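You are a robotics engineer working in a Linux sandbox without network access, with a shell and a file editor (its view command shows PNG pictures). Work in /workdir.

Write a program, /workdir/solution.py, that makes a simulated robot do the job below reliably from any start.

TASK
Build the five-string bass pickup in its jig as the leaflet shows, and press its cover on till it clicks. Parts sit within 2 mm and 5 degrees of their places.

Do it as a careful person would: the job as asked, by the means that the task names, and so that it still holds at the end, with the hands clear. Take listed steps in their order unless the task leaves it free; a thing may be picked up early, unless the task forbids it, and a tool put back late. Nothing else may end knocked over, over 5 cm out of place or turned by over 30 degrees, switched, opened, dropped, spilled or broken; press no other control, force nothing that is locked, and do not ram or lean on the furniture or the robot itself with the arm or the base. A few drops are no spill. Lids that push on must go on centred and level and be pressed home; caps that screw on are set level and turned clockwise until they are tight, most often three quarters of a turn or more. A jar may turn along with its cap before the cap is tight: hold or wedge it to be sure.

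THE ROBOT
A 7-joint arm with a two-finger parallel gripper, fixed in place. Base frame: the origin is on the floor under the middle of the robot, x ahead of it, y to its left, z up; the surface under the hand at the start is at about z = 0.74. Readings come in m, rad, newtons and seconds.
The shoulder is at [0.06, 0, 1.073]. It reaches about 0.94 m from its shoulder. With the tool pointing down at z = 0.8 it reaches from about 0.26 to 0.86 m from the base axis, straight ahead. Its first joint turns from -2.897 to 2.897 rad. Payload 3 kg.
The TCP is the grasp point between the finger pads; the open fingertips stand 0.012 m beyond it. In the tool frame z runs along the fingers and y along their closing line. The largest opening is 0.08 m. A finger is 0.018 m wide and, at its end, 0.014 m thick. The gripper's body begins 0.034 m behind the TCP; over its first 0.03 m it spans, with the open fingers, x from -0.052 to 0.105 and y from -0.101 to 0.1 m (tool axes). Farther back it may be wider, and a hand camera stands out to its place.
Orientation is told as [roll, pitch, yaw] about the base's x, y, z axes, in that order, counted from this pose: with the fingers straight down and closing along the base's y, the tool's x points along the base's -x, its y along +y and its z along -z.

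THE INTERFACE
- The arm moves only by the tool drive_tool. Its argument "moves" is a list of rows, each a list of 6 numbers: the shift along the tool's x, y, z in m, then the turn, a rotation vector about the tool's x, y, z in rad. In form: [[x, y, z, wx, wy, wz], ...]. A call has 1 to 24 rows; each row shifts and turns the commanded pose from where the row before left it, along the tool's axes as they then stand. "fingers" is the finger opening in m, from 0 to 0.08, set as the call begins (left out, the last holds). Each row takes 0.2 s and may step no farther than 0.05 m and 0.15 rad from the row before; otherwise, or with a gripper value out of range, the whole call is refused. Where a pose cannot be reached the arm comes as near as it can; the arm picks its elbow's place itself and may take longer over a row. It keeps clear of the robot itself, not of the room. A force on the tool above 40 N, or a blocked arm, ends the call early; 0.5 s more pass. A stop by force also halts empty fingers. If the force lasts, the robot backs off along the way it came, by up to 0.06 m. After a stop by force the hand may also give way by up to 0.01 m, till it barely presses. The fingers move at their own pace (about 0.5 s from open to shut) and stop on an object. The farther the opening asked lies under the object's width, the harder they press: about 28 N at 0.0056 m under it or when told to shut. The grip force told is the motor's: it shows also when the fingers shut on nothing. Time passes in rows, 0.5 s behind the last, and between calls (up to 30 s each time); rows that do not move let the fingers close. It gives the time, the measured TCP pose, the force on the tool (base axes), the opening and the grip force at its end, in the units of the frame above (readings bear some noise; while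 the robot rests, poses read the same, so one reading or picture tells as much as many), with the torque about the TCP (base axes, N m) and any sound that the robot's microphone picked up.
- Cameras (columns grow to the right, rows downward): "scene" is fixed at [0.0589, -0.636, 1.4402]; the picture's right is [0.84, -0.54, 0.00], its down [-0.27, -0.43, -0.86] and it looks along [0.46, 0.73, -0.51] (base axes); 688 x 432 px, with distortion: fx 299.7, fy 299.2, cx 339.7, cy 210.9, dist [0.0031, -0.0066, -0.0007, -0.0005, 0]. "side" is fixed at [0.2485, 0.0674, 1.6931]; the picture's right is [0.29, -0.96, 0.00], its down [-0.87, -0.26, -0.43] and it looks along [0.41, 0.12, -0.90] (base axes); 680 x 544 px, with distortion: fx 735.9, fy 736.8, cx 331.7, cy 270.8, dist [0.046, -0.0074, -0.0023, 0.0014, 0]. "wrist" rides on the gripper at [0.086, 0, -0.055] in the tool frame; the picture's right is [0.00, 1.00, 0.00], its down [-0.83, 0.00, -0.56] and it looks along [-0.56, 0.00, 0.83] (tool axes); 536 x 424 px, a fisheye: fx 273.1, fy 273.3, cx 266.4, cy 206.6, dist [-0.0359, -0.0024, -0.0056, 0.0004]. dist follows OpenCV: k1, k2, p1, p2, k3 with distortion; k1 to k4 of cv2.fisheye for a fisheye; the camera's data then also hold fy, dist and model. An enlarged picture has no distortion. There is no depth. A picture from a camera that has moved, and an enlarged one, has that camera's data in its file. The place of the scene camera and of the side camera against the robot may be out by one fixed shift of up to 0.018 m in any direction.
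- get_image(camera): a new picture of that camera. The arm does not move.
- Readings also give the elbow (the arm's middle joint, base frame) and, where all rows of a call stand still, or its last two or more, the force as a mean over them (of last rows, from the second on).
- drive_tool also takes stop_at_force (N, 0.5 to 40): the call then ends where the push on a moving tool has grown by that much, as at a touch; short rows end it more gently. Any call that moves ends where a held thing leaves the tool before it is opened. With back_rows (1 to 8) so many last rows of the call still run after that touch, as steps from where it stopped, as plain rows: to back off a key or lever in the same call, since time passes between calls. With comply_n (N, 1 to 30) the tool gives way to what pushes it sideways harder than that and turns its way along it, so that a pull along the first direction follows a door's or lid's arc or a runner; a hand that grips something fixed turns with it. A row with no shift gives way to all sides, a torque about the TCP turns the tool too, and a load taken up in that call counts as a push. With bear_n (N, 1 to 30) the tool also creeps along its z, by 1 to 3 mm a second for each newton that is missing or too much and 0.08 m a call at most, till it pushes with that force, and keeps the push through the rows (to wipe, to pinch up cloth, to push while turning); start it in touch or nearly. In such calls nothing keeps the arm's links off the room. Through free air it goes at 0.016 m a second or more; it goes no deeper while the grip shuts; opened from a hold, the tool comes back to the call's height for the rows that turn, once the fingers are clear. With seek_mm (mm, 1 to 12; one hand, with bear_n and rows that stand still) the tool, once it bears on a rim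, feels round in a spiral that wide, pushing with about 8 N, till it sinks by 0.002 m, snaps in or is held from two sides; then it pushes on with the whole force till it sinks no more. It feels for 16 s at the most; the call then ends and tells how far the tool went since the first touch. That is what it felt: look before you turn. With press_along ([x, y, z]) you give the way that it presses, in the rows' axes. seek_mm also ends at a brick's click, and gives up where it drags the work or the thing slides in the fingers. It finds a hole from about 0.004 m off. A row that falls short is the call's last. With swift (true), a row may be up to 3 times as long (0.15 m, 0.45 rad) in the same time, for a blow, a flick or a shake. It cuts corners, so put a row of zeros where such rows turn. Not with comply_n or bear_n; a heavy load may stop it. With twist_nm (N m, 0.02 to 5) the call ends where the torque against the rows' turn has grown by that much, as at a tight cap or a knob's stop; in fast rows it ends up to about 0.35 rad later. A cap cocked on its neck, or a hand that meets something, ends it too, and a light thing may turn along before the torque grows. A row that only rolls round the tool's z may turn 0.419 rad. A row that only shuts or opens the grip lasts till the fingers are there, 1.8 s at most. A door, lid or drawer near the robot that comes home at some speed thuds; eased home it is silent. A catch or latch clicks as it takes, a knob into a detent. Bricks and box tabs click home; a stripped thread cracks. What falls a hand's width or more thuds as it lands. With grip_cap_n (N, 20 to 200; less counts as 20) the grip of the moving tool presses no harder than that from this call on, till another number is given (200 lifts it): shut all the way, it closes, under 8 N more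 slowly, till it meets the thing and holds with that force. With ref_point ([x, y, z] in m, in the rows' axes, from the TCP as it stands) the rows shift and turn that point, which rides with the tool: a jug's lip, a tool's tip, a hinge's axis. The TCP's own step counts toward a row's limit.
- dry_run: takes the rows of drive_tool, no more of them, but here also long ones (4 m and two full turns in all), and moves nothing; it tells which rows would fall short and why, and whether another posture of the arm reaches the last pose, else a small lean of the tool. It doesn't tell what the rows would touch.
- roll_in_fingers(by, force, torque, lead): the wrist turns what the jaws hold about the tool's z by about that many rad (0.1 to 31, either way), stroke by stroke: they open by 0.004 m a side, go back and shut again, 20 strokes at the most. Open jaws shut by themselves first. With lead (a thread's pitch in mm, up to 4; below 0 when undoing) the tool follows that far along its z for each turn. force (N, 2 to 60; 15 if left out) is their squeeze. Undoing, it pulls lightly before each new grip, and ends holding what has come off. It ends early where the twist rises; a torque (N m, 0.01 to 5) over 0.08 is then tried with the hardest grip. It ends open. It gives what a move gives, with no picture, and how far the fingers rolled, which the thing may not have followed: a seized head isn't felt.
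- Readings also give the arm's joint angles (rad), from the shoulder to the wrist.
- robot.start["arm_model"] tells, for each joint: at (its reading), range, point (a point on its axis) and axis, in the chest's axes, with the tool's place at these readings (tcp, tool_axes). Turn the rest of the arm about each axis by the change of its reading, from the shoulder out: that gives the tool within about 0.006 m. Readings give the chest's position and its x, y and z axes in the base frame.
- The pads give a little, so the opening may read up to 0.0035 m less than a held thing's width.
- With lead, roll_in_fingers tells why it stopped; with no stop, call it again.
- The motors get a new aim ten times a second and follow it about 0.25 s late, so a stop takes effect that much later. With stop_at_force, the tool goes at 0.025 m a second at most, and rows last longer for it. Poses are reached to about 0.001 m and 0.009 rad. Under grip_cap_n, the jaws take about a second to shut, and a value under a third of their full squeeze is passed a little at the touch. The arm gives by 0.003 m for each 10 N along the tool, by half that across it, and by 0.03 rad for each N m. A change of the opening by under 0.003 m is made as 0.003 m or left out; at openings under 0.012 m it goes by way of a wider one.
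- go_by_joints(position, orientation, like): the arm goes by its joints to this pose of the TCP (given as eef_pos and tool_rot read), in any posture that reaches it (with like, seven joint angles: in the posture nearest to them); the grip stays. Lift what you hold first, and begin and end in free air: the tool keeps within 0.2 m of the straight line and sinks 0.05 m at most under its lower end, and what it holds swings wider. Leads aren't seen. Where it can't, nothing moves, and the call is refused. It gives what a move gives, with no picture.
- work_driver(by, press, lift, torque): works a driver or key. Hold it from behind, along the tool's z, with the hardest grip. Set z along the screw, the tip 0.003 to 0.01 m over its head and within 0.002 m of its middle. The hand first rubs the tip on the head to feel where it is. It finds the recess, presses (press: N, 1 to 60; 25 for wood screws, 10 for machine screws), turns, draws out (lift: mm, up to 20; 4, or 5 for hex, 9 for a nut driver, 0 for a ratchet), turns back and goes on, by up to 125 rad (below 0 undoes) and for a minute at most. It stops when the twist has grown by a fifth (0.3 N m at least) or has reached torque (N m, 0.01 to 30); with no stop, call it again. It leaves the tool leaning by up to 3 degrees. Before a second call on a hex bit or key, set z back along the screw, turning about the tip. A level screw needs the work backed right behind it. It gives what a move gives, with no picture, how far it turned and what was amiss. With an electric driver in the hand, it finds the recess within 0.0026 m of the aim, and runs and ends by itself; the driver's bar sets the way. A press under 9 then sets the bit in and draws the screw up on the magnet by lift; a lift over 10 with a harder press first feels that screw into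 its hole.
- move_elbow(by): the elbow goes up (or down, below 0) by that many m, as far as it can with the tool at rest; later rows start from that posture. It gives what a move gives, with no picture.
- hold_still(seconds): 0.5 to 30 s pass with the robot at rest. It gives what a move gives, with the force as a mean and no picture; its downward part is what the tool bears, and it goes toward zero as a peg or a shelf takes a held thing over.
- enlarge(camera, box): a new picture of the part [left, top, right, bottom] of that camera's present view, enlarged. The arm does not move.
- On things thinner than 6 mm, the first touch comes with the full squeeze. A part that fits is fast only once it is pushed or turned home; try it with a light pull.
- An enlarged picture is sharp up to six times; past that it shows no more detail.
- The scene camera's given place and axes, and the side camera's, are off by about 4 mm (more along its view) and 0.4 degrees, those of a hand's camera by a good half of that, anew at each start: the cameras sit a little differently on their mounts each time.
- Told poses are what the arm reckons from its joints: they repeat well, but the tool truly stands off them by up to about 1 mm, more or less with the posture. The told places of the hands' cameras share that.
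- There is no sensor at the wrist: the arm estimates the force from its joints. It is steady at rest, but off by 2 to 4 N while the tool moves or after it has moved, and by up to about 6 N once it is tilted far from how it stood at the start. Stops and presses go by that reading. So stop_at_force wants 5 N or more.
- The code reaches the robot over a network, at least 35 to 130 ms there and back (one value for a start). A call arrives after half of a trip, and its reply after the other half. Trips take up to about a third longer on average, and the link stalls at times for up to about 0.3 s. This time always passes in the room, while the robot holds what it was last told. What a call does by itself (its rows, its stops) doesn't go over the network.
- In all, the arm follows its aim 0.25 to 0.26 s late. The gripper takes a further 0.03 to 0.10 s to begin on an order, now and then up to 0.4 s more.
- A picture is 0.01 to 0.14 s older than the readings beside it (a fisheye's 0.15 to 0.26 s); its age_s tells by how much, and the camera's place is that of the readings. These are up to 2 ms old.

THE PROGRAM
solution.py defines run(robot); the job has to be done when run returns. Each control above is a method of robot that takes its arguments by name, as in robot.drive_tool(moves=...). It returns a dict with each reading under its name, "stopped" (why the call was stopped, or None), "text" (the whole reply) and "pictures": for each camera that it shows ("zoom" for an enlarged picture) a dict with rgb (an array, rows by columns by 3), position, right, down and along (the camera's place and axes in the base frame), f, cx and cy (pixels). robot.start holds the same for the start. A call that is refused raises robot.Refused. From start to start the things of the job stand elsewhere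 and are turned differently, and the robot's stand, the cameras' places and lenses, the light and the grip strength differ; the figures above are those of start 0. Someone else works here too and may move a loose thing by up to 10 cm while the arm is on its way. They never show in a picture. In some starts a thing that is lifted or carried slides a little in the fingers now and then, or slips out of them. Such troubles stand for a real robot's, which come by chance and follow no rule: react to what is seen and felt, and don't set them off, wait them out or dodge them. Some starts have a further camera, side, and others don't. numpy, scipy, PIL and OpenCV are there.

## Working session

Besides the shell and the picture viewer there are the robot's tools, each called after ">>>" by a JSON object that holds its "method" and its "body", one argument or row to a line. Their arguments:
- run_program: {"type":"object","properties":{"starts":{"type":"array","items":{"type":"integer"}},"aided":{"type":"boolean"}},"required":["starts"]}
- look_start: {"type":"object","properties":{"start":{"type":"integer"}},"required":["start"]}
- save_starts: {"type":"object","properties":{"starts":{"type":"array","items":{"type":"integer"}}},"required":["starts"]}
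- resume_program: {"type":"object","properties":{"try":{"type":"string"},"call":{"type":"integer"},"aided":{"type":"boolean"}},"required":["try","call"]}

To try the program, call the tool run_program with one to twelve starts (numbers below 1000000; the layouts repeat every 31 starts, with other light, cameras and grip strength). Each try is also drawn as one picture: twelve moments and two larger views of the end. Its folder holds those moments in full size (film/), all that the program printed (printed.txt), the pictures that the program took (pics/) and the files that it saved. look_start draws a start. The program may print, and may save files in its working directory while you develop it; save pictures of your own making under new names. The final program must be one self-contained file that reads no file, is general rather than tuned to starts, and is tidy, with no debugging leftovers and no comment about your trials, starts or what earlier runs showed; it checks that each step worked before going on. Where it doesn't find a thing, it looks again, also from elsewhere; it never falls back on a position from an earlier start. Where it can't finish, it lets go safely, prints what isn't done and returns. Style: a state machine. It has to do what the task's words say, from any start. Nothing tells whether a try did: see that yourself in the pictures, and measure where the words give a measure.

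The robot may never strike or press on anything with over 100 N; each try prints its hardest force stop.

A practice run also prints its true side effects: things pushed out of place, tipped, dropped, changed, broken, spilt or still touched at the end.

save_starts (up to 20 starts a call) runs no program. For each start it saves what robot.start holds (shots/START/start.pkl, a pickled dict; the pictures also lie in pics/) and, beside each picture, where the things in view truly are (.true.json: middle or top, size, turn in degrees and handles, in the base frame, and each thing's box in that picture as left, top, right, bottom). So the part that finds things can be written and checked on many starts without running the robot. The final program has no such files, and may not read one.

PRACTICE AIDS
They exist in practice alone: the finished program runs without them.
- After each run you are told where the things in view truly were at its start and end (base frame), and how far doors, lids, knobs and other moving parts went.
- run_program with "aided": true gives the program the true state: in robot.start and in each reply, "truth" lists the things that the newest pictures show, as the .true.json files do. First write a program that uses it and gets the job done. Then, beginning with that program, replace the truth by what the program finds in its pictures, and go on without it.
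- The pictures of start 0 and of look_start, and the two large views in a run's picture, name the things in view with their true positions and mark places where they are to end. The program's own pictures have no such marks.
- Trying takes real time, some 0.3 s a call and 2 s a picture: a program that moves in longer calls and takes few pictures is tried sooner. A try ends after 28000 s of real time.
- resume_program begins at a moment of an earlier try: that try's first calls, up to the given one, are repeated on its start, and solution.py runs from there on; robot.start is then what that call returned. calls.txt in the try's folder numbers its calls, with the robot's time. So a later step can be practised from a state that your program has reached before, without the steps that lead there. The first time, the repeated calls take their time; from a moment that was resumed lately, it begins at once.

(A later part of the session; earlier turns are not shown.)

```bash
cd /workdir && wc -l src/*.py dev/*.py && cat build.py && cat src/a_geom.py src/b_shapes.py src/c_arm.py
```

```text
   186 src/a_geom.py
    91 src/b_shapes.py
   121 src/c_arm.py
   144 src/d_eye.py
   153 src/e_search.py
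    73 src/f_survey.py
   227 src/g_things.py
   239 src/h_plan.py
   134 src/i_bench.py
   408 src/j_job.py
    37 dev/ba.py
    36 dev/ba2.py
    10 dev/ds.py
    36 dev/e1.py
    79 dev/e2.py
     7 dev/e3.py
     9 dev/e4.py
    29 dev/e5.py
     8 dev/e6.py
    79 dev/meas.py
    41 dev/meas2.py
    19 dev/meas3.py
    63 dev/mini.py
    22 dev/show.py
    17 dev/t_c.py
     8 dev/t_cal.py
    17 dev/t_col.py
    23 dev/t_col2.py
    23 dev/t_det.py
    18 dev/t_jig.py
    13 dev/t_leaf.py
    27 dev/t_lie.py
    16 dev/t_miss.py
    12 dev/t_ortho.py
     9 dev/t_p2.py
    25 dev/t_plan.py
    42 dev/t_route.py
    10 dev/t_show.py
    30 dev/tools.py
    71 dev/trace.py
  2612 total
"""python build.py [dev-file ...] : src/*.py (+ dev files) -> solution.py"""
import sys,glob
txt=''.join(open(f).read() for f in sorted(glob.glob('src/*.py')))
open('lib.py','w').write(txt)
for f in sys.argv[1:]: txt+='\n\n'+open(f).read()
if len(sys.argv)>1 and sys.argv[1]!='-': open('solution.py','w').write(txt)
compile(txt,'solution.py','exec')
import heapq
import itertools
from collections import Counter, namedtuple
from enum import Enum
from functools import cached_property, lru_cache

import cv2
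import numpy as np
from scipy.optimize import least_squares
from scipy.spatial.transform import Rotation

MM = 1e-3
X, Y, Z = np.eye(3)


# ---------------------------------------------------------------- poses (4 x 4 matrices)

def pose(position=(0, 0, 0), axes=np.eye(3)):
    T = np.eye(4)
    T[:3, :3], T[:3, 3] = axes, position
    return T


def shift(x=0.0, y=0.0, z=0.0):
    return pose((x, y, z))


def turn(vector):
    return pose(axes=cv2.Rodrigues(np.asarray(vector, float))[0])


def inverse(T):
    return pose(-T[:3, :3].T @ T[:3, 3], T[:3, :3].T)


def apply(T, points):
    return np.asarray(points) @ T[:3, :3].T + T[:3, 3]


def nudged(T, step):
    """T after a shift and a turn, both along its own axes."""
    return T @ pose(step[:3], turn(step[3:])[:3, :3])


def difference(A, B):
    """The step for which nudged(A, step) is B."""
    D = inverse(A) @ B
    return np.r_[D[:3, 3], Rotation.from_matrix(D[:3, :3]).as_rotvec()]


def flat_pose(x, y, z, yaw=0.0):
    return shift(x, y, z) @ turn(Z * yaw)


def yaw_of(T):
    return np.arctan2(T[1, 0], T[0, 0])


def unit(v):
    return v / np.maximum(np.linalg.norm(v, axis=-1, keepdims=True), 1e-12)


def norm(v):
    return np.linalg.norm(v, axis=-1)


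def wrap(angle, period=2 * np.pi):
    return (angle + period / 2) % period - period / 2


def grid(low, high, step):
    """Places (x, y) that fill a rectangle."""
    x, y = np.meshgrid(*[np.arange(a, b + step / 2, step) for a, b in zip(low[:2], high[:2])])
    return np.c_[x.ravel(), y.ravel()]


# ---------------------------------------------------------------- shapes (given in mm)

def rectangle(x0, x1, y0, y1, z, radius=0.0):
    x0, x1, y0, y1 = min(x0, x1), max(x0, x1), min(y0, y1), max(y0, y1)
    corners = [(x1 - radius, y1 - radius), (x0 + radius, y1 - radius),
               (x0 + radius, y0 + radius), (x1 - radius, y0 + radius)]
    arc = np.linspace(0, np.pi / 2, 5) if radius else [0.0]
    return [(x + radius * np.cos(a + k * np.pi / 2), y + radius * np.sin(a + k * np.pi / 2), z)
            for k, (x, y) in enumerate(corners) for a in arc]


def circle(x, y, z, radius, corners=24):
    angles = np.arange(corners) * 2 * np.pi / corners
    return [(x + radius * np.cos(a), y + radius * np.sin(a), z) for a in angles]


class Solid:
    """A convex body: level outlines with equal corner counts, from the bottom up."""

    def __init__(self, *outlines):
        V = np.array(outlines, float) * MM
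        after = np.roll(V, -1, axis=1)
        sides = unit(np.cross(after[:-1] - V[:-1], V[1:] - V[:-1]))
        cap = np.broadcast_to(Z, sides[:1].shape)
        below, above = np.concatenate([-cap, sides]), np.concatenate([sides, cap])
        level = np.stack([V, after, below, above], axis=2).reshape(-1, 4, 3)
        rising = np.stack([V[:-1], V[1:], np.roll(sides, 1, axis=1), sides], axis=2)
        self.edges = np.concatenate([level, rising.reshape(-1, 4, 3)])
        self.corners = V.reshape(-1, 3)
        self.normals = np.vstack([sides.reshape(-1, 3), -Z, Z])
        self.offsets = (self.corners @ self.normals.T).max(axis=0)
        self.low, self.high = self.corners.min(axis=0), self.corners.max(axis=0)

    def hides(self, eye, points, depth=0.1 * MM):
        """Whether the lines of sight from the eye to the points pass through the body."""
        room = self.offsets - depth - self.normals @ eye
        speed = (points - eye) @ self.normals.T
        reach = room / np.where(np.abs(speed) < 1e-12, 1e-12, speed)
        enter = np.where(speed < 0, reach, 0.0).max(axis=1)
        leave = np.where(speed >= 0, reach, 1.0).min(axis=1)
        return enter < np.minimum(leave, 1.0)

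    def top(self, T, places):
        """Heights of the body's upper side, at pose T, over the places (x, y); 0 beside it."""
        normals = self.normals @ T[:3, :3].T
        room = self.offsets + normals @ T[:3, 3] - places @ normals[:, :2].T
        rise = np.where(np.abs(normals[:, 2]) < 1e-9, 1e-9, normals[:, 2])
        upper, lower = (room / rise)[:, rise > 0].min(axis=1), (room / rise)[:, rise < 0].max(axis=1)
        return np.where(upper >= lower, upper, 0.0)


def slab(length, width, z0, z1, radius=0.0, x=0.0, y=0.0):
    return Solid(*[rectangle(x - length / 2, x + length / 2, y - width / 2, y + width / 2, z, radius)
                   for z in (z0, z1)])


def lathe(x, y, *profile, corners=24):
    return Solid(*[circle(x, y, z, radius, corners) for z, radius in profile])


def rim(x, y, z, radius, facing=1):
    """The edge of a round hole or mark in a level face."""
    ring = np.array(circle(x, y, z, radius)) * MM
    normal = np.broadcast_to(facing * Z, ring.shape)
    return np.stack([ring, np.roll(ring, -1, axis=0), normal, normal], axis=1)


class Shape:
    """Solids and rims, with points strewn along their edges for matching with pictures."""

    def __init__(self, solids, rims=(), spacing=1.5):
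        self.solids = solids
        edges = np.concatenate([s.edges for s in solids] + list(rims))
        is_rim = np.arange(len(edges)) >= sum(len(s.edges) for s in solids)
        lengths = norm(edges[:, 1] - edges[:, 0])
        counts = np.maximum(1, np.round(lengths / (spacing * MM))).astype(int)
        which = np.repeat(np.arange(len(edges)), counts)
        along = np.concatenate([(np.arange(n) + 0.5) / n for n in counts])[:, None]
        start, end, self.face_a, self.face_b = edges[which].transpose(1, 0, 2)
        self.points = start + along * (end - start)
        self.tangents = unit(end - start)
        self.weights = (lengths / counts)[which] / (spacing * MM)
        self.sharp = is_rim[which] | ((self.face_a * self.face_b).sum(axis=1) < 0.85)
        self.corners = np.vstack([s.corners for s in solids])
        self.low, self.high = self.corners.min(axis=0), self.corners.max(axis=0)
        self.middle = (self.low + self.high) / 2

    def hides(self, eye, points):
        hidden = np.zeros(len(points), bool)
        rays = unit(points - eye)
        for solid in self.solids:
            to_solid = (solid.low + solid.high) / 2 - eye
            near = ~hidden & (norm(np.cross(rays, to_solid)) < norm(solid.high - solid.low) / 2)
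            if near.any():
                hidden[near] = solid.hides(eye, points[near])
        return hidden

    def depth(self, points):
        """How far each point lies inside the shape; below 0 outside."""
        return np.max([(s.offsets - points @ s.normals.T).min(axis=1) for s in self.solids], axis=0)

    def top(self, T, places):
        return np.max([solid.top(T, places) for solid in self.solids], axis=0)

    def visible(self, eye):
        """Indices of the edge points that show from the eye (given in the shape's frame)."""
        to_eye = eye - self.points
        a, b = (self.face_a * to_eye).sum(axis=1) > 0, (self.face_b * to_eye).sum(axis=1) > 0
        facing = np.flatnonzero(np.where(self.sharp, a | b, a ^ b))
        return facing[~self.hides(eye, self.points[facing])]


# ---------------------------------------------------------------- the things of the job
# Each has its origin in the middle of its underside and its length along x.

QUADRANTS = list(itertools.product((1, -1), repeat=2))
ROWS = (11.6, -11.6)
HOLES = (-35.0, -17.5, 0.0, 17.5, 35.0)
PIN_X = 45.6


def bevelled(length, width, z0, z1, radius, bevel):
    levels = ((z0, bevel), (z0 + bevel, 0), (z1 - bevel, 0), (z1, bevel))
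    return Solid(*[rectangle(b - length / 2, length / 2 - b, b - width / 2, width / 2 - b, z, radius - b)
                   for z, b in levels])


def jig_shape():
    solids = [bevelled(149.6, 94.6, 0, 14, 2.5, 1.1), bevelled(92, 34, 13, 21.8, 1.2, 0.5)]
    levels = ((14, 0), (27, 0), (28.8, 1.1))
    for a, b in QUADRANTS:
        solids.append(Solid(*[rectangle(a * (53 + c), a * 57, b * 14, b * 30, z) for z, c in levels]))
        solids.append(Solid(*[rectangle(a * 39, a * 53, b * (26 + c), b * 30, z) for z, c in levels]))
    return Shape(solids, [rim(a * 67.1, b * 39.1, 14.6, 4) for a, b in QUADRANTS])


def plate_shape():
    solids = [slab(105, 50.8, 0, 2, 3)]
    for a, y in itertools.product((1, -1), ROWS):
        solids += [slab(3, 19, 2, 6.4, x=a * 41, y=y),
                   slab(14, 3, 2, 6.4, x=a * 32.5, y=y + 8), slab(14, 3, 2, 6.4, x=a * 32.5, y=y - 8),
                   lathe(a * PIN_X, y, (2, 3), (8, 3)),
                   lathe(a * PIN_X, y, (8, 1.6), (14.3, 1.6), (16, 0.7))]
    return Shape(solids)


def coil_shape():
    solids = [slab(100, 22, 0, 0.8, 7.5), slab(98, 20, 0.8, 11.2, 6.5), slab(100, 22, 11.2, 12, 7.5)]
    holes = [(x, 5.0) for x in HOLES] + [(x, 2.0) for x in (-PIN_X, PIN_X)]
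    return Shape(solids, [rim(x, 0, z, r, facing) for x, r in holes for z, facing in ((0, -1), (12, 1))])


@lru_cache(maxsize=None)
def hand_shape(opening):
    """The gripper in the tool frame, for an opening in m."""
    def finger(side, *levels):
        return Solid(*[rectangle(-w, w, side * (gap + inner), side * (gap + outer), z)
                       for z, w, inner, outer in levels])

    gap = opening / MM / 2
    solids = [slab(40, 204, -110, -34)]
    for side in (1, -1):
        solids += [finger(side, (-6, 9, 0, 14.8), (9, 9, 0, 14.8), (12, 6.5, 0, 14.8)),
                   finger(side, (-23, 10, 17, 25), (-6, 9, 8, 15.5)),
                   finger(side, (-34, 10.5, 10.5, 25), (-22, 10, 10.5, 25))]
    return Shape(solids)


@lru_cache(maxsize=None)
def hand_points(opening):
    """Points all over the hand, with its camera and wrist, for telling how near it comes to things."""
    body = Solid(rectangle(-32, 32, -102, 102, -110), rectangle(-32, 32, -102, 102, -48),
                 rectangle(-22, 22, -101, 101, -34))
    bulk = Shape([body, slab(32, 60, -80, -34, x=-36), slab(76, 36, -80, -38, x=68),
                  lathe(0, 0, (-300, 55), (-110, 55), corners=8)], spacing=7)
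    tips = [(x, side * (opening / MM / 2 + y), 12) for x in (-3, 0, 3) for y in (3, 6, 9, 12) for side in (1, -1)]
    return np.vstack([bulk.points, Shape(hand_shape(opening).solids[1:], spacing=2.5).points, np.array(tips) * MM])


SHAPES = {
    "jig": jig_shape(),
    "plate": plate_shape(),
    "magnet": Shape([slab(78, 12, 0, 6)], spacing=1.0),
    "coil": coil_shape(),
    "pole": Shape([lathe(0, 0, (0, 4.05), (0.7, 4.75), (16.3, 4.75), (17, 4.05), corners=48)], spacing=0.5),
    "cover": Shape([slab(104.8, 51, 0, 21, 2.8)], [rim(x, y, 21, 5.33) for x in HOLES for y in ROWS]),
    "tray": Shape([slab(240, 90, 0, 6)] + [slab(247, 8, 6, 15, y=y) for y in (28, -28)], spacing=3),
    "leaflet": Shape([slab(420, 297, -1, 0, y=148.5)], spacing=5),
    "holder": Shape([slab(150, 70, 0, 12.6)],
                    [rim(x, y, 12.6, 5.4) for x in range(-60, 61, 30) for y in (20, -20)], spacing=2),
}

# The height of each part's sides (mm), and its seats on the jig in the leaflet's order.
SIDES = {"plate": 2, "magnet": 6, "coil": 12, "pole": 17, "cover": 21}
SEATS = {
    "plate": [shift(z=22 * MM)],
    "magnet": [shift(0, y * MM, 24 * MM) for y in ROWS],
    "coil": [shift(0, y * MM, 30 * MM) for y in ROWS],
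    "pole": [shift(x * MM, y * MM, 30 * MM) for y in ROWS for x in HOLES],
    "cover": [shift(z=23.4 * MM)],
}


# ---------------------------------------------------------------- the arm

DOWN = np.diag([-1.0, 1.0, -1.0])
SHOULDER = np.array([0.06, 0.0, 1.073])
FINGERTIP = 12 * MM
MID_TWIST = np.pi / 4
GRIP = 28


class Trouble(Exception):
    """A step did not work; the text tells which."""


def tool_pose(position, yaw, lean=(0, 0, 0)):
    """The tool pointing down, turned by yaw and then leant about a level axis."""
    return pose(position, (turn(lean) @ turn(Z * yaw))[:3, :3] @ DOWN)


def to_polar(T):
    """Radius, azimuth, height, wrist twist and lean: values that blend without passing a joint limit."""
    x, y, _ = T[:3, 3] - SHOULDER
    azimuth = np.arctan2(y, x)
    axes = turn(-Z * azimuth)[:3, :3] @ T[:3, :3] @ DOWN
    lean = unit(np.cross(Z, axes[:, 2])) * np.arccos(np.clip(axes[2, 2], -1, 1))
    twist = wrap(yaw_of(turn(-lean)[:3, :3] @ axes) - MID_TWIST) + MID_TWIST
    return np.array([np.hypot(x, y), azimuth, T[2, 3], twist, lean[0], lean[1]])


def from_polar(values):
    radius, azimuth, height, twist, lean_x, lean_y = values
    local = tool_pose((radius, 0, height), twist, (lean_x, lean_y, 0))
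    return shift(*SHOULDER[:2]) @ turn(Z * azimuth) @ local


def spare_reach(T):
    """How much farther the arm could stretch at this pose; below 0 it is out of reach."""
    x, y, z = apply(inverse(T), SHOULDER) + [0, 0, 0.207]
    return 0.7194 - np.hypot(np.hypot(x, y) - 0.088, z)


def in_range(T, spare=10 * MM):
    radius, _, _, twist, _, _ = to_polar(T)
    return spare < spare_reach(T) < 0.46 and radius > 0.27 and abs(twist - MID_TWIST) < 2.6


def line(start, goal, step, angle_step=0.13):
    """Poses from start to goal along a straight line."""
    way = difference(start, goal)
    count = int(max(1, np.ceil(norm(way[:3]) / step - 1e-6), np.ceil(norm(way[3:]) / angle_step)))
    return [nudged(start, way * (i + 1) / count) for i in range(count)]


def arc(start, goal, step):
    """Poses from start to goal on a way round the robot."""
    a, b = to_polar(start), to_polar(goal)
    for count in itertools.count(1):
        poses = [from_polar(a + (b - a) * i / count) for i in range(count + 1)]
        rows = np.array([difference(p, q) for p, q in zip(poses, poses[1:])])
        if norm(rows[:, :3]).max() <= step and norm(rows[:, 3:]).max() <= 0.14:
            return poses[1:]


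class Arm:
    """Drives the tool and keeps the newest readings."""

    def __init__(self, robot):
        self.robot = robot
        self.clicks = 0
        self.read(robot.start)

    def read(self, reply):
        self.reply = reply
        self.pose = pose(reply["eef_pos"], Rotation.from_euler("xyz", reply["tool_rot"]).as_matrix() @ DOWN)
        self.opening = reply["gripper_width"]
        self.clicks += any(sound in str(reply.get("heard")) for sound in ("snap", "click"))

    def follow(self, poses, rest=0, **options):
        """Drives through the poses. Tells whether a touch that was asked for ended the move."""
        poses = [self.pose, *poses]
        poses = [self.pose] + [T for a, b in zip(poses, poses[1:]) for T in line(a, b, 48 * MM, 0.145)]
        poses += [poses[-1]] * rest
        rows = [difference(a, b).tolist() for a, b in zip(poses, poses[1:])]
        for i in range(0, len(rows), 24):
            self.read(self.robot.drive_tool(moves=rows[i:i + 24], **options))
            reason = self.reply["stopped"]
            if reason and "as much as was asked" in reason:
                return True
            if reason:
                raise Trouble(reason)
            if any(key.startswith("out of reach") for key in self.reply):
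                raise Trouble("the arm fell short of its way")
        return False

    def travel(self, goal, rest=3, **options):
        self.follow(arc(self.pose, goal, 45 * MM), rest, **options)

    def slide(self, goal, step=10 * MM, rest=2, **options):
        return self.follow(line(self.pose, goal, step), rest, **options)

    def feel(self, goal, step=1 * MM, force=6):
        """Moves slowly toward the goal and tells whether it touched something on the way."""
        return self.slide(goal, step, stop_at_force=force)

    def settle(self, goal, tolerance=0.8 * MM):
        for _ in range(3):
            miss = difference(self.pose, goal)
            if norm(miss[:3]) < tolerance and norm(miss[3:]) < 0.012:
                break
            self.slide(goal)

    def rise(self, height, step=10 * MM):
        self.slide(shift(z=height) @ self.pose, step)

    def fingers(self, opening):
        """Sets the opening. A jolt at the first touch may stop the order, which is then given again."""
        for _ in range(3):
            self.read(self.robot.drive_tool(moves=[[0] * 6] * 3, fingers=float(min(opening, 0.08)), grip_cap_n=GRIP))
            if not self.reply["stopped"]:
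                break
```

```bash
cd /workdir && cat src/h_plan.py src/i_bench.py
```

```text
# ---------------------------------------------------------------- room for the hand

class Ground:
    """The heights of the table and of the things on it."""

    SPAN = 700

    def __init__(self, jig, things):
        self.table = jig[2, 3]
        self.low = np.round(jig[:2, 3] / MM).astype(int) - self.SPAN
        self.heights = np.full((2 * self.SPAN,) * 2, self.table, np.float32)
        for thing in things:
            low, patch = thing.height_map
            x, y = low - self.low
            window = self.heights[y:y + patch.shape[0], x:x + patch.shape[1]]
            np.maximum(window, patch, out=window)

    def cells(self, points):
        x, y = np.clip(np.rint(points[:, :2] / MM).astype(int) - self.low, 0, 2 * self.SPAN - 1).T
        return y, x

    def under(self, points):
        return self.heights[self.cells(points)]

    def room(self, points):
        """How far the points could sink before one of them touches."""
        return (points[:, 2] - self.under(points)).min()

    def hand_room(self, tool, opening):
        return self.room(apply(tool, hand_points(round(opening, 3))))


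def lean_of(tool):
    return np.arccos(np.clip(-tool[2, 2], -1, 1))


def strain_of(tool):
    """A cost for poses that the arm takes less easily; infinite for those it cannot take."""
    radius, _, _, twist, _, inward = to_polar(tool)
    if not in_range(tool, 4 * MM) or lean_of(tool) > 0.8 or inward > 0.25 + 2 * max(radius - 0.35, 0):
        return np.inf
    return 3 * lean_of(tool) + 0.3 * abs(twist - MID_TWIST) + 60 * max(0.02 - spare_reach(tool), 0)


def route(start, goal, ground, body):
    """Poses that take the body (points in the tool frame) up, across and to just above the goal."""
    a, b = to_polar(start), to_polar(goal)
    for rise, pull in sorted(itertools.product((0, -0.015, 0.03, 0.07, 0.13), (0, 0.05, 0.12, 0.2)), key=lambda way: norm(way)):
        vias = [from_polar([max(p[0] - back, min(p[0] + 0.02, 0.38)), p[1], max(p[2], ground.table + 0.08 + rise), *p[3:]])
                for p, back in ((a, 0), (a, pull), (b, pull), (b, 0))]
        across = [T for p, q in zip(vias, vias[1:]) for T in arc(p, q, 20 * MM)]
        least = min(12 * MM, *[ground.room(apply(T, body)) - 2 * MM for T in (vias[0], vias[-1])])
        if least > -2 * MM and all(spare_reach(T) > 0 and ground.room(apply(T, body)) > least for T in across):
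            legs = [arc(p, q, 40 * MM) for p, q in zip(vias, vias[1:]) if not np.allclose(p, q)]
            return line(start, vias[0], 25 * MM) + [T for leg in [vias[:1], *legs] for T in leg + leg[-1:]]
    raise Trouble("there is no clear way for the hand")


# ---------------------------------------------------------------- choosing grasps

# For each kind of part (mm): how deep the fingertips may go down its sides (the best first), how far
# above its seat it begins to enter, how far above its seat it may be let go, how well it has to be
# lined up, and the opening with which the fingertips press on it.
Handling = namedtuple("Handling", "depths entry drop play span")
HANDLING = {
    "plate": Handling((6, 4, 1.9), 7.0, 1.0, 0.7, 16),
    "magnet": Handling((5.2, 4.2, 3.4, 2.7), 4.4, 3.3, 0.35, 28),
    "coil": Handling((9, 6.5, 4.2, 3.2), 8.0, 5.5, 0.6, 50),
    "pole": Handling((7, 5.5), 12.0, 8.0, 0.35, 0),
    "cover": Handling((14, 10, 6), 23.0, 0.5, 0.6, 80),
}
RELEASE = 4 * MM
TIP_HALF = 6.5 * MM

# tool: where the hand shuts; opening: how it comes there; held: the part's pose in the tool frame.
Grasp = namedtuple("Grasp", "tool opening width held cost")
# tool: where the hand lets go; goal: the part's pose at rest; drop: how far above it that is.
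Placing = namedtuple("Placing", "tool goal drop cost")


def is_toppled(thing):
    return thing.T[2, 2] < 0.7


def grasp_frame(thing):
    """A frame in the middle of the part's upper side, x along it, with its length and its width."""
    length, width, height = thing.shape.high - thing.shape.low
    middle = thing.T @ shift(*thing.shape.middle)
    if not is_toppled(thing):
        return thing.T @ shift(z=SIDES[thing.kind] * MM), length, width
    if thing.kind == "pole":
        return middle @ turn(Y * np.pi / 2 * np.sign(thing.T[2, 0])) @ shift(z=width / 2), height, width
    return middle @ turn(-X * np.pi / 2) @ shift(z=width / 2), length, height


def fingertips_at(frame, x, y, depth, yaw, pitch):
    """The tool pose with the fingertips so deep under a place on the frame (in mm and degrees)."""
    yaw, pitch = np.radians([yaw, pitch])
    tip = frame @ shift(x * MM, y * MM, TIP_HALF * abs(np.sin(pitch)) - depth * MM)
    return tip @ turn(Z * yaw) @ turn(Y * pitch) @ pose(axes=DOWN) @ shift(z=-FINGERTIP)


def grasp_options(thing, easy):
    """(cost, offset, depth, yaw, pitch) of the ways to take a part across its width, the best first."""
    _, length, _ = grasp_frame(thing)
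    depths, yaws, pitches = HANDLING[thing.kind].depths, (0, 180), range(-32, 33, 8)
    offsets = [offset for offset in range(-40, 41, 8) if abs(offset) * MM < length / 2 - 10 * MM]
    if thing.kind == "pole" and is_toppled(thing):
        depths, offsets, pitches = (8.9,), (-6, -3, 0, 3, 6), (-15, 0, 15, 41, 45)
    elif thing.kind == "pole":
        offsets, yaws = (0,), range(0, 360, 15)
    elif is_toppled(thing):
        depths = (9, 6, 4)
    if easy:
        offsets, pitches = [offset for offset in offsets if offset in (-16, 0, 16)], (-8, 0, 8)
        depths = depths[-1:] if thing.kind == "plate" else depths[:1]
    return sorted((abs(offset) / 25 + abs(pitch) / 15 + 0.3 * rank, offset, depth, yaw, pitch)
                  for offset, yaw, pitch, (rank, depth) in itertools.product(offsets, yaws, pitches, enumerate(depths)))


def way_in(tool):
    """The direction from which the hand comes down on a part: as upright as the fingers allow."""
    return unit(Z - tool[:3, 1] * tool[2, 1])


def grasps(thing, ground, easy=False):
    """Yields the grasps for which there is room, roughly the best first."""
    frame, _, width = grasp_frame(thing)
    least_room = -0.7 * MM if thing.kind == "plate" else 0.3 * MM
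    gaps = (22,) if easy else (14, 9, 5)
    for cost, offset, depth, yaw, pitch in grasp_options(thing, easy):
        tool = fingertips_at(frame, offset, 0, depth, yaw, pitch)
        cost += strain_of(tool)
        if cost == np.inf or ground.hand_room(tool, width) < least_room:
            continue
        above = shift(*way_in(tool) * 12 * MM) @ tool
        for gap in gaps:
            if all(ground.hand_room(T, width + gap * MM) > least_room for T in (tool, above)):
                yield Grasp(tool, width + gap * MM, width, inverse(tool) @ thing.T, cost + 10 / gap)
                break


def best_placing(held, width, goals, ground, most_drop):
    """The best way to bring a held part to one of the goals, or None."""
    best = None
    for goal in goals:
        tool = goal @ inverse(held)
        cost = strain_of(tool)
        if cost < (best.cost if best else np.inf):
            drop = max(0.0, 0.4 * MM - min(ground.hand_room(tool, width + gap) for gap in (0, RELEASE)))
            if drop <= most_drop and (best is None or cost + 100 * drop < best.cost):
                best = Placing(shift(z=drop) @ tool, goal, drop, cost + 100 * drop)
    return best


def is_among(tool, tools):
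    return any((np.abs(difference(tool, other)) < np.repeat([2 * MM, 0.06], 3)).all() for other in tools)


def best_grasp(options, placing_for, tried):
    """The best of the grasps after which placing_for(held, width) finds a placing, or None."""
    untried = (grasp for grasp in options if not is_among(grasp.tool, tried))
    pairs = ((grasp, placing_for(grasp.held, grasp.width)) for grasp in untried)
    good = (grasp._replace(cost=grasp.cost + placing.cost) for grasp, placing in pairs if placing)
    return min(itertools.islice(good, 50), key=lambda grasp: grasp.cost, default=None)


# ---------------------------------------------------------------- sliding and tipping a part

DRAG_STEP = 6 * MM


def presses(thing, ground):
    """(tool pose, opening) with which the fingertips rest on the part, one behind the other; the best first."""
    frame, length, _ = grasp_frame(thing)
    ways = [(0, HANDLING[thing.kind].span * MM, 0, 0)]
    ways += [(1 + abs(x) / 10 + abs(askew) / 15, 0, x, askew)
             for x in (0, -12, 12, -22, 22) for askew in (0, -20, 20) if abs(x) * MM < length / 2]
    found = []
    for (cost, opening, x, askew), y, yaw, pitch in itertools.product(ways, (0, -4, 4), (90, 270), range(-40, 41, 5)):
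        tool = fingertips_at(frame, x, y, 0, yaw + askew, pitch)
        cost += strain_of(tool) + abs(y) / 4
        if cost < np.inf and ground.hand_room(tool, opening) > 0:
            found.append((cost, tool, opening))
    return [way[1:] for way in sorted(found, key=lambda way: way[0])]


def drag_path(thing, tool, opening, ground):
    """The shortest way (level shifts) along which the part slides to where it is easy to take, or None."""
    underside = thing.surface(3 * MM) - Z * (SIDES[thing.kind] * MM - 2 * MM)
    underside[:, 2] = np.maximum(underside[:, 2], thing.corners[:, 2].min() + 2 * MM)

    def blocked(offset):
        points = underside + offset
        return (ground.under(points) > points[:, 2]).sum()

    def is_easy(move):
        moved = Thing(thing.kind, move @ level)
        return ground.room(moved.surface()) > 1 * MM and next(grasps(moved, ground, easy=True), None)

    leaning = np.abs(thing.T[2, :3]).max() < 0.997
    level = settle_on_table(thing.shape, thing.T, ground.table) if leaning else thing.T
    queue, seen = [(0.0, [(0, 0)], blocked(0))], set()
    while queue:
        length, path, rubbing = heapq.heappop(queue)
        cell = path[-1]
        if cell in seen or len(path) > 26:
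            continue
        seen.add(cell)
        if rubbing == 0 and len(path) > 2 and is_easy(shift(*np.multiply(cell, DRAG_STEP))):
            return np.array(path[1:]) * DRAG_STEP
        for dx, dy in itertools.product((-1, 0, 1), repeat=2):
            following = (cell[0] + dx, cell[1] + dy)
            offset = np.r_[following, 0] * DRAG_STEP
            hand = shift(*offset) @ tool
            if (following not in seen and blocked(offset) <= rubbing and in_range(hand, 2 * MM)
                    and ground.hand_room(hand, opening) > 0):
                cost = length + np.hypot(dx, dy) + 0.05 * blocked(offset)
                heapq.heappush(queue, (cost, path + [following], blocked(offset)))
    return None


def tipping_path(thing, ground):
    """For a part on its side: (tool poses, opening) with which the sloping fingertips bear on an upper
    edge and roll the part over the edge below it. None if there is no room."""
    _, height, thickness = thing.shape.high - thing.shape.low
    opening, found = 20 * MM, []
    for side, facing, slope in itertools.product((0, np.pi), (0, np.pi), np.radians((24, 16))):
        pivot = flat_pose(*thing.middle[:2], ground.table, yaw_of(thing.T) + side) @ shift(y=thickness / 2)
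        fingers = turn(-X * slope) @ turn(Z * (np.pi / 2 + facing)) @ pose(axes=DOWN) @ shift(z=-FINGERTIP)
        tools = [pivot @ shift(0, height * np.sin(angle), height * np.cos(angle)) @ fingers
                 for angle in np.radians(range(0, 49, 4))]
        landing = apply(pivot, grid((-0.052, 0), (0.052, height + 4 * MM), 2 * MM) @ np.eye(2, 3))
        if ground.under(landing).max() < ground.table + MM and all(ground.hand_room(T, opening) > MM for T in tools):
            found.append((max(map(strain_of, tools)) - 10 * slope, tools))
    cost, tools = min(found, key=lambda way: way[0], default=(np.inf, None))
    return (tools, opening) if cost < np.inf else None


# ---------------------------------------------------------------- what is known of the bench

class Bench:
    """The jig, the parts built into it, and all that lies round it."""

    def __init__(self, jig):
        self.jig, self.table = jig, jig[2, 3]
        self.frame = Thing("jig", jig, margin=1)
        self.leaflet, self.stands, self.loose = [], [], []
        self.built = {}
        self.empty_places = []

    def things(self, without=None):
        things = [self.frame, *self.leaflet, *self.stands, *self.built.values(), *self.loose]
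        return [thing for thing in things if thing is not without]

    def ground(self, without=None):
        return Ground(self.jig, self.things(without))

    def near(self, point, without=None, distance=0.2):
        return [thing for thing in self.things(without) if norm(thing.middle - point) < distance]

    def free_seats(self, kind):
        return [index for index in range(len(SEATS[kind])) if (kind, index) not in self.built]

    def next_kind(self):
        return next((kind for kind in SEATS if self.free_seats(kind)), None)

    def shortfall(self, kind):
        return len(self.free_seats(kind)) - sum(thing.kind == kind for thing in self.loose)

    def build(self, kind, index):
        self.built[kind, index] = Thing(kind, self.jig @ SEATS[kind][index], margin=1, built=True)

    def take_stock(self, views, along, before):
        """Finds afresh all that lies up to so far along the jig and before it."""
        def region(places):
            x, y = ((places - self.jig[:2, 3]) @ self.jig[:2, :2]).T
            return (np.abs(x) < along) & (-before < y) & (y < 0.24) & (norm(places - SHOULDER[:2]) < 0.92)

        leaflet = find_leaflet(views, self.jig)
        self.leaflet, self.stands, self.loose = [leaflet] if leaflet else self.leaflet, [], []
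        bounds = apply(self.jig, [(x, y, 0) for x in (-along - 0.06, along + 0.06) for y in (-before - 0.03, 0.27)])
        relief = Relief(views, bounds.min(axis=0), bounds.max(axis=0), self.table, blockers=blockers_of(self.leaflet))
        tone = table_tone(views)
        for kind in ("tray", "holder"):
            self.stands += find_things(kind, 1, relief, tone, self.things(), region)
        for kind in ("plate", "cover", "coil", "magnet", "pole"):
            wanted = len(self.free_seats(kind))
            doubts = [place for other, place in self.empty_places if other == kind]
            found = find_things(kind, wanted + len(doubts), relief, tone, self.things(), region) if wanted else []
            found.sort(key=lambda thing: sum(norm(thing.middle - place) < 8 * MM for place in doubts))
            self.loose += found[:wanted]

    def is_on_work(self, thing):
        """Whether a loose thing lies where the pickup is built."""
        points = apply(inverse(self.jig), thing.surface())
        return (np.abs(points[:, :2]) < [54 * MM, 27 * MM]).all(axis=1).any()

    def uppermost(self, thing):
        """The thing itself, or the loose thing that has to come off it first."""
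        return next((other for other in self.loose if other is not thing and thing.bears(other)
                     and other.middle[2] > thing.middle[2]), thing)

    def seat_goals(self, kind):
        """The poses that the next part of this kind may take in the jig."""
        yaws = np.radians(range(0, 360, 15) if kind == "pole" else (0, 180))
        seat = self.jig @ SEATS[kind][self.free_seats(kind)[0]]
        return [seat @ turn(Z * yaw) for yaw in yaws]

    def table_goals(self, part, ground, attitudes):
        """Poses, in these attitudes, at which the part has room all round it on the table."""
        places = apply(self.jig, grid((-0.3, -0.24), (0.3, 0.12), 15 * MM) @ np.eye(2, 3))
        places = places[np.abs(norm((places - SHOULDER)[:, :2]) - 0.56) < 0.16]
        gaps = cv2.distanceTransform((ground.heights < self.table + MM).astype(np.uint8), cv2.DIST_L2, 3) * MM
        goals = []
        for yaw in np.radians(range(0, 360, 30)):
            outline = apply(turn(Z * yaw) @ attitudes[0], part.shape.points[::10])
            room = gaps[ground.cells((places[:, None] + outline).reshape(-1, 3))].reshape(len(places), -1).min(axis=1)
            merit = np.minimum(room, 45 * MM) - 0.03 * norm(places - part.middle)
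            if room.max() > 12 * MM:
                spot = flat_pose(*places[merit.argmax()], yaw)
                goals += [(room[merit.argmax()], spot @ attitude) for attitude in attitudes]
        most = max((room for room, _ in goals), default=0)
        return [goal for room, goal in goals if room > min(0.7 * most, 35 * MM)]


# ---------------------------------------------------------------- close looks

def reaches_in(view, point, doubt):
    """How far (in pixels, pass by pass) edges are sought for a thing that may be off by doubt."""
    first = doubt * view.focal / norm(view.camera[:3, 3] - point)
    return np.geomspace(max(first, 4), 2, 4)


def spread_of(kind, doubt, angle):
    return np.r_[np.full(3, doubt), angle, angle, 0.001 if kind == "pole" else angle]


def best_fit(kind, guess, views, spread, doubt, blockers, steps=((0,) * 6,), enough=0.7):
    """The best fit that is reached from the guess or from some steps away from it."""
    best = guess, 0.0
    for step in steps:
        start = nudged(guess, np.asarray(step, float))
        reaches = reaches_in(views[-1], guess[:3, 3], doubt)
        best = max(best, fit(SHAPES[kind], start, views, spread, reaches, blockers), key=lambda found: found[1])
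        if best[1] > enough:
            break
    return best


def vantages(eye, point, ground, twists):
    """Tool poses from which the hand camera looks down on a point, the best first."""
    azimuth = np.arctan2(*(point - SHOULDER)[1::-1])
    for distance, pitch, twist in itertools.product((0.2, 0.28), (15, 0, -15, -28), twists):
        yaw = azimuth + np.radians(twist)
        stand = eye.stand_off(point, distance, yaw, apply(turn(Z * yaw), Y * np.radians(pitch)))
        if strain_of(stand) < np.inf and ground.hand_room(stand, 0.08) > 25 * MM:
            yield stand


def seen_again(part, views, bench):
    """The part as close views show it, near where it was thought to be."""
    others = bench.near(part.middle, without=part)
    reaches = reaches_in(views[0], part.middle, 3 * MM)
    best = None
    for x, y in ((0, 0), (4, 0), (-4, 0), (0, 4), (0, -4)):
        thing = fit_thing(part.kind, shift(x * MM, y * MM) @ part.T, views, bench.table, others, reaches)
        best = thing if best is None or thing.agreement > best.agreement else best
        if best.agreement > 0.7:
            break
    return best
```

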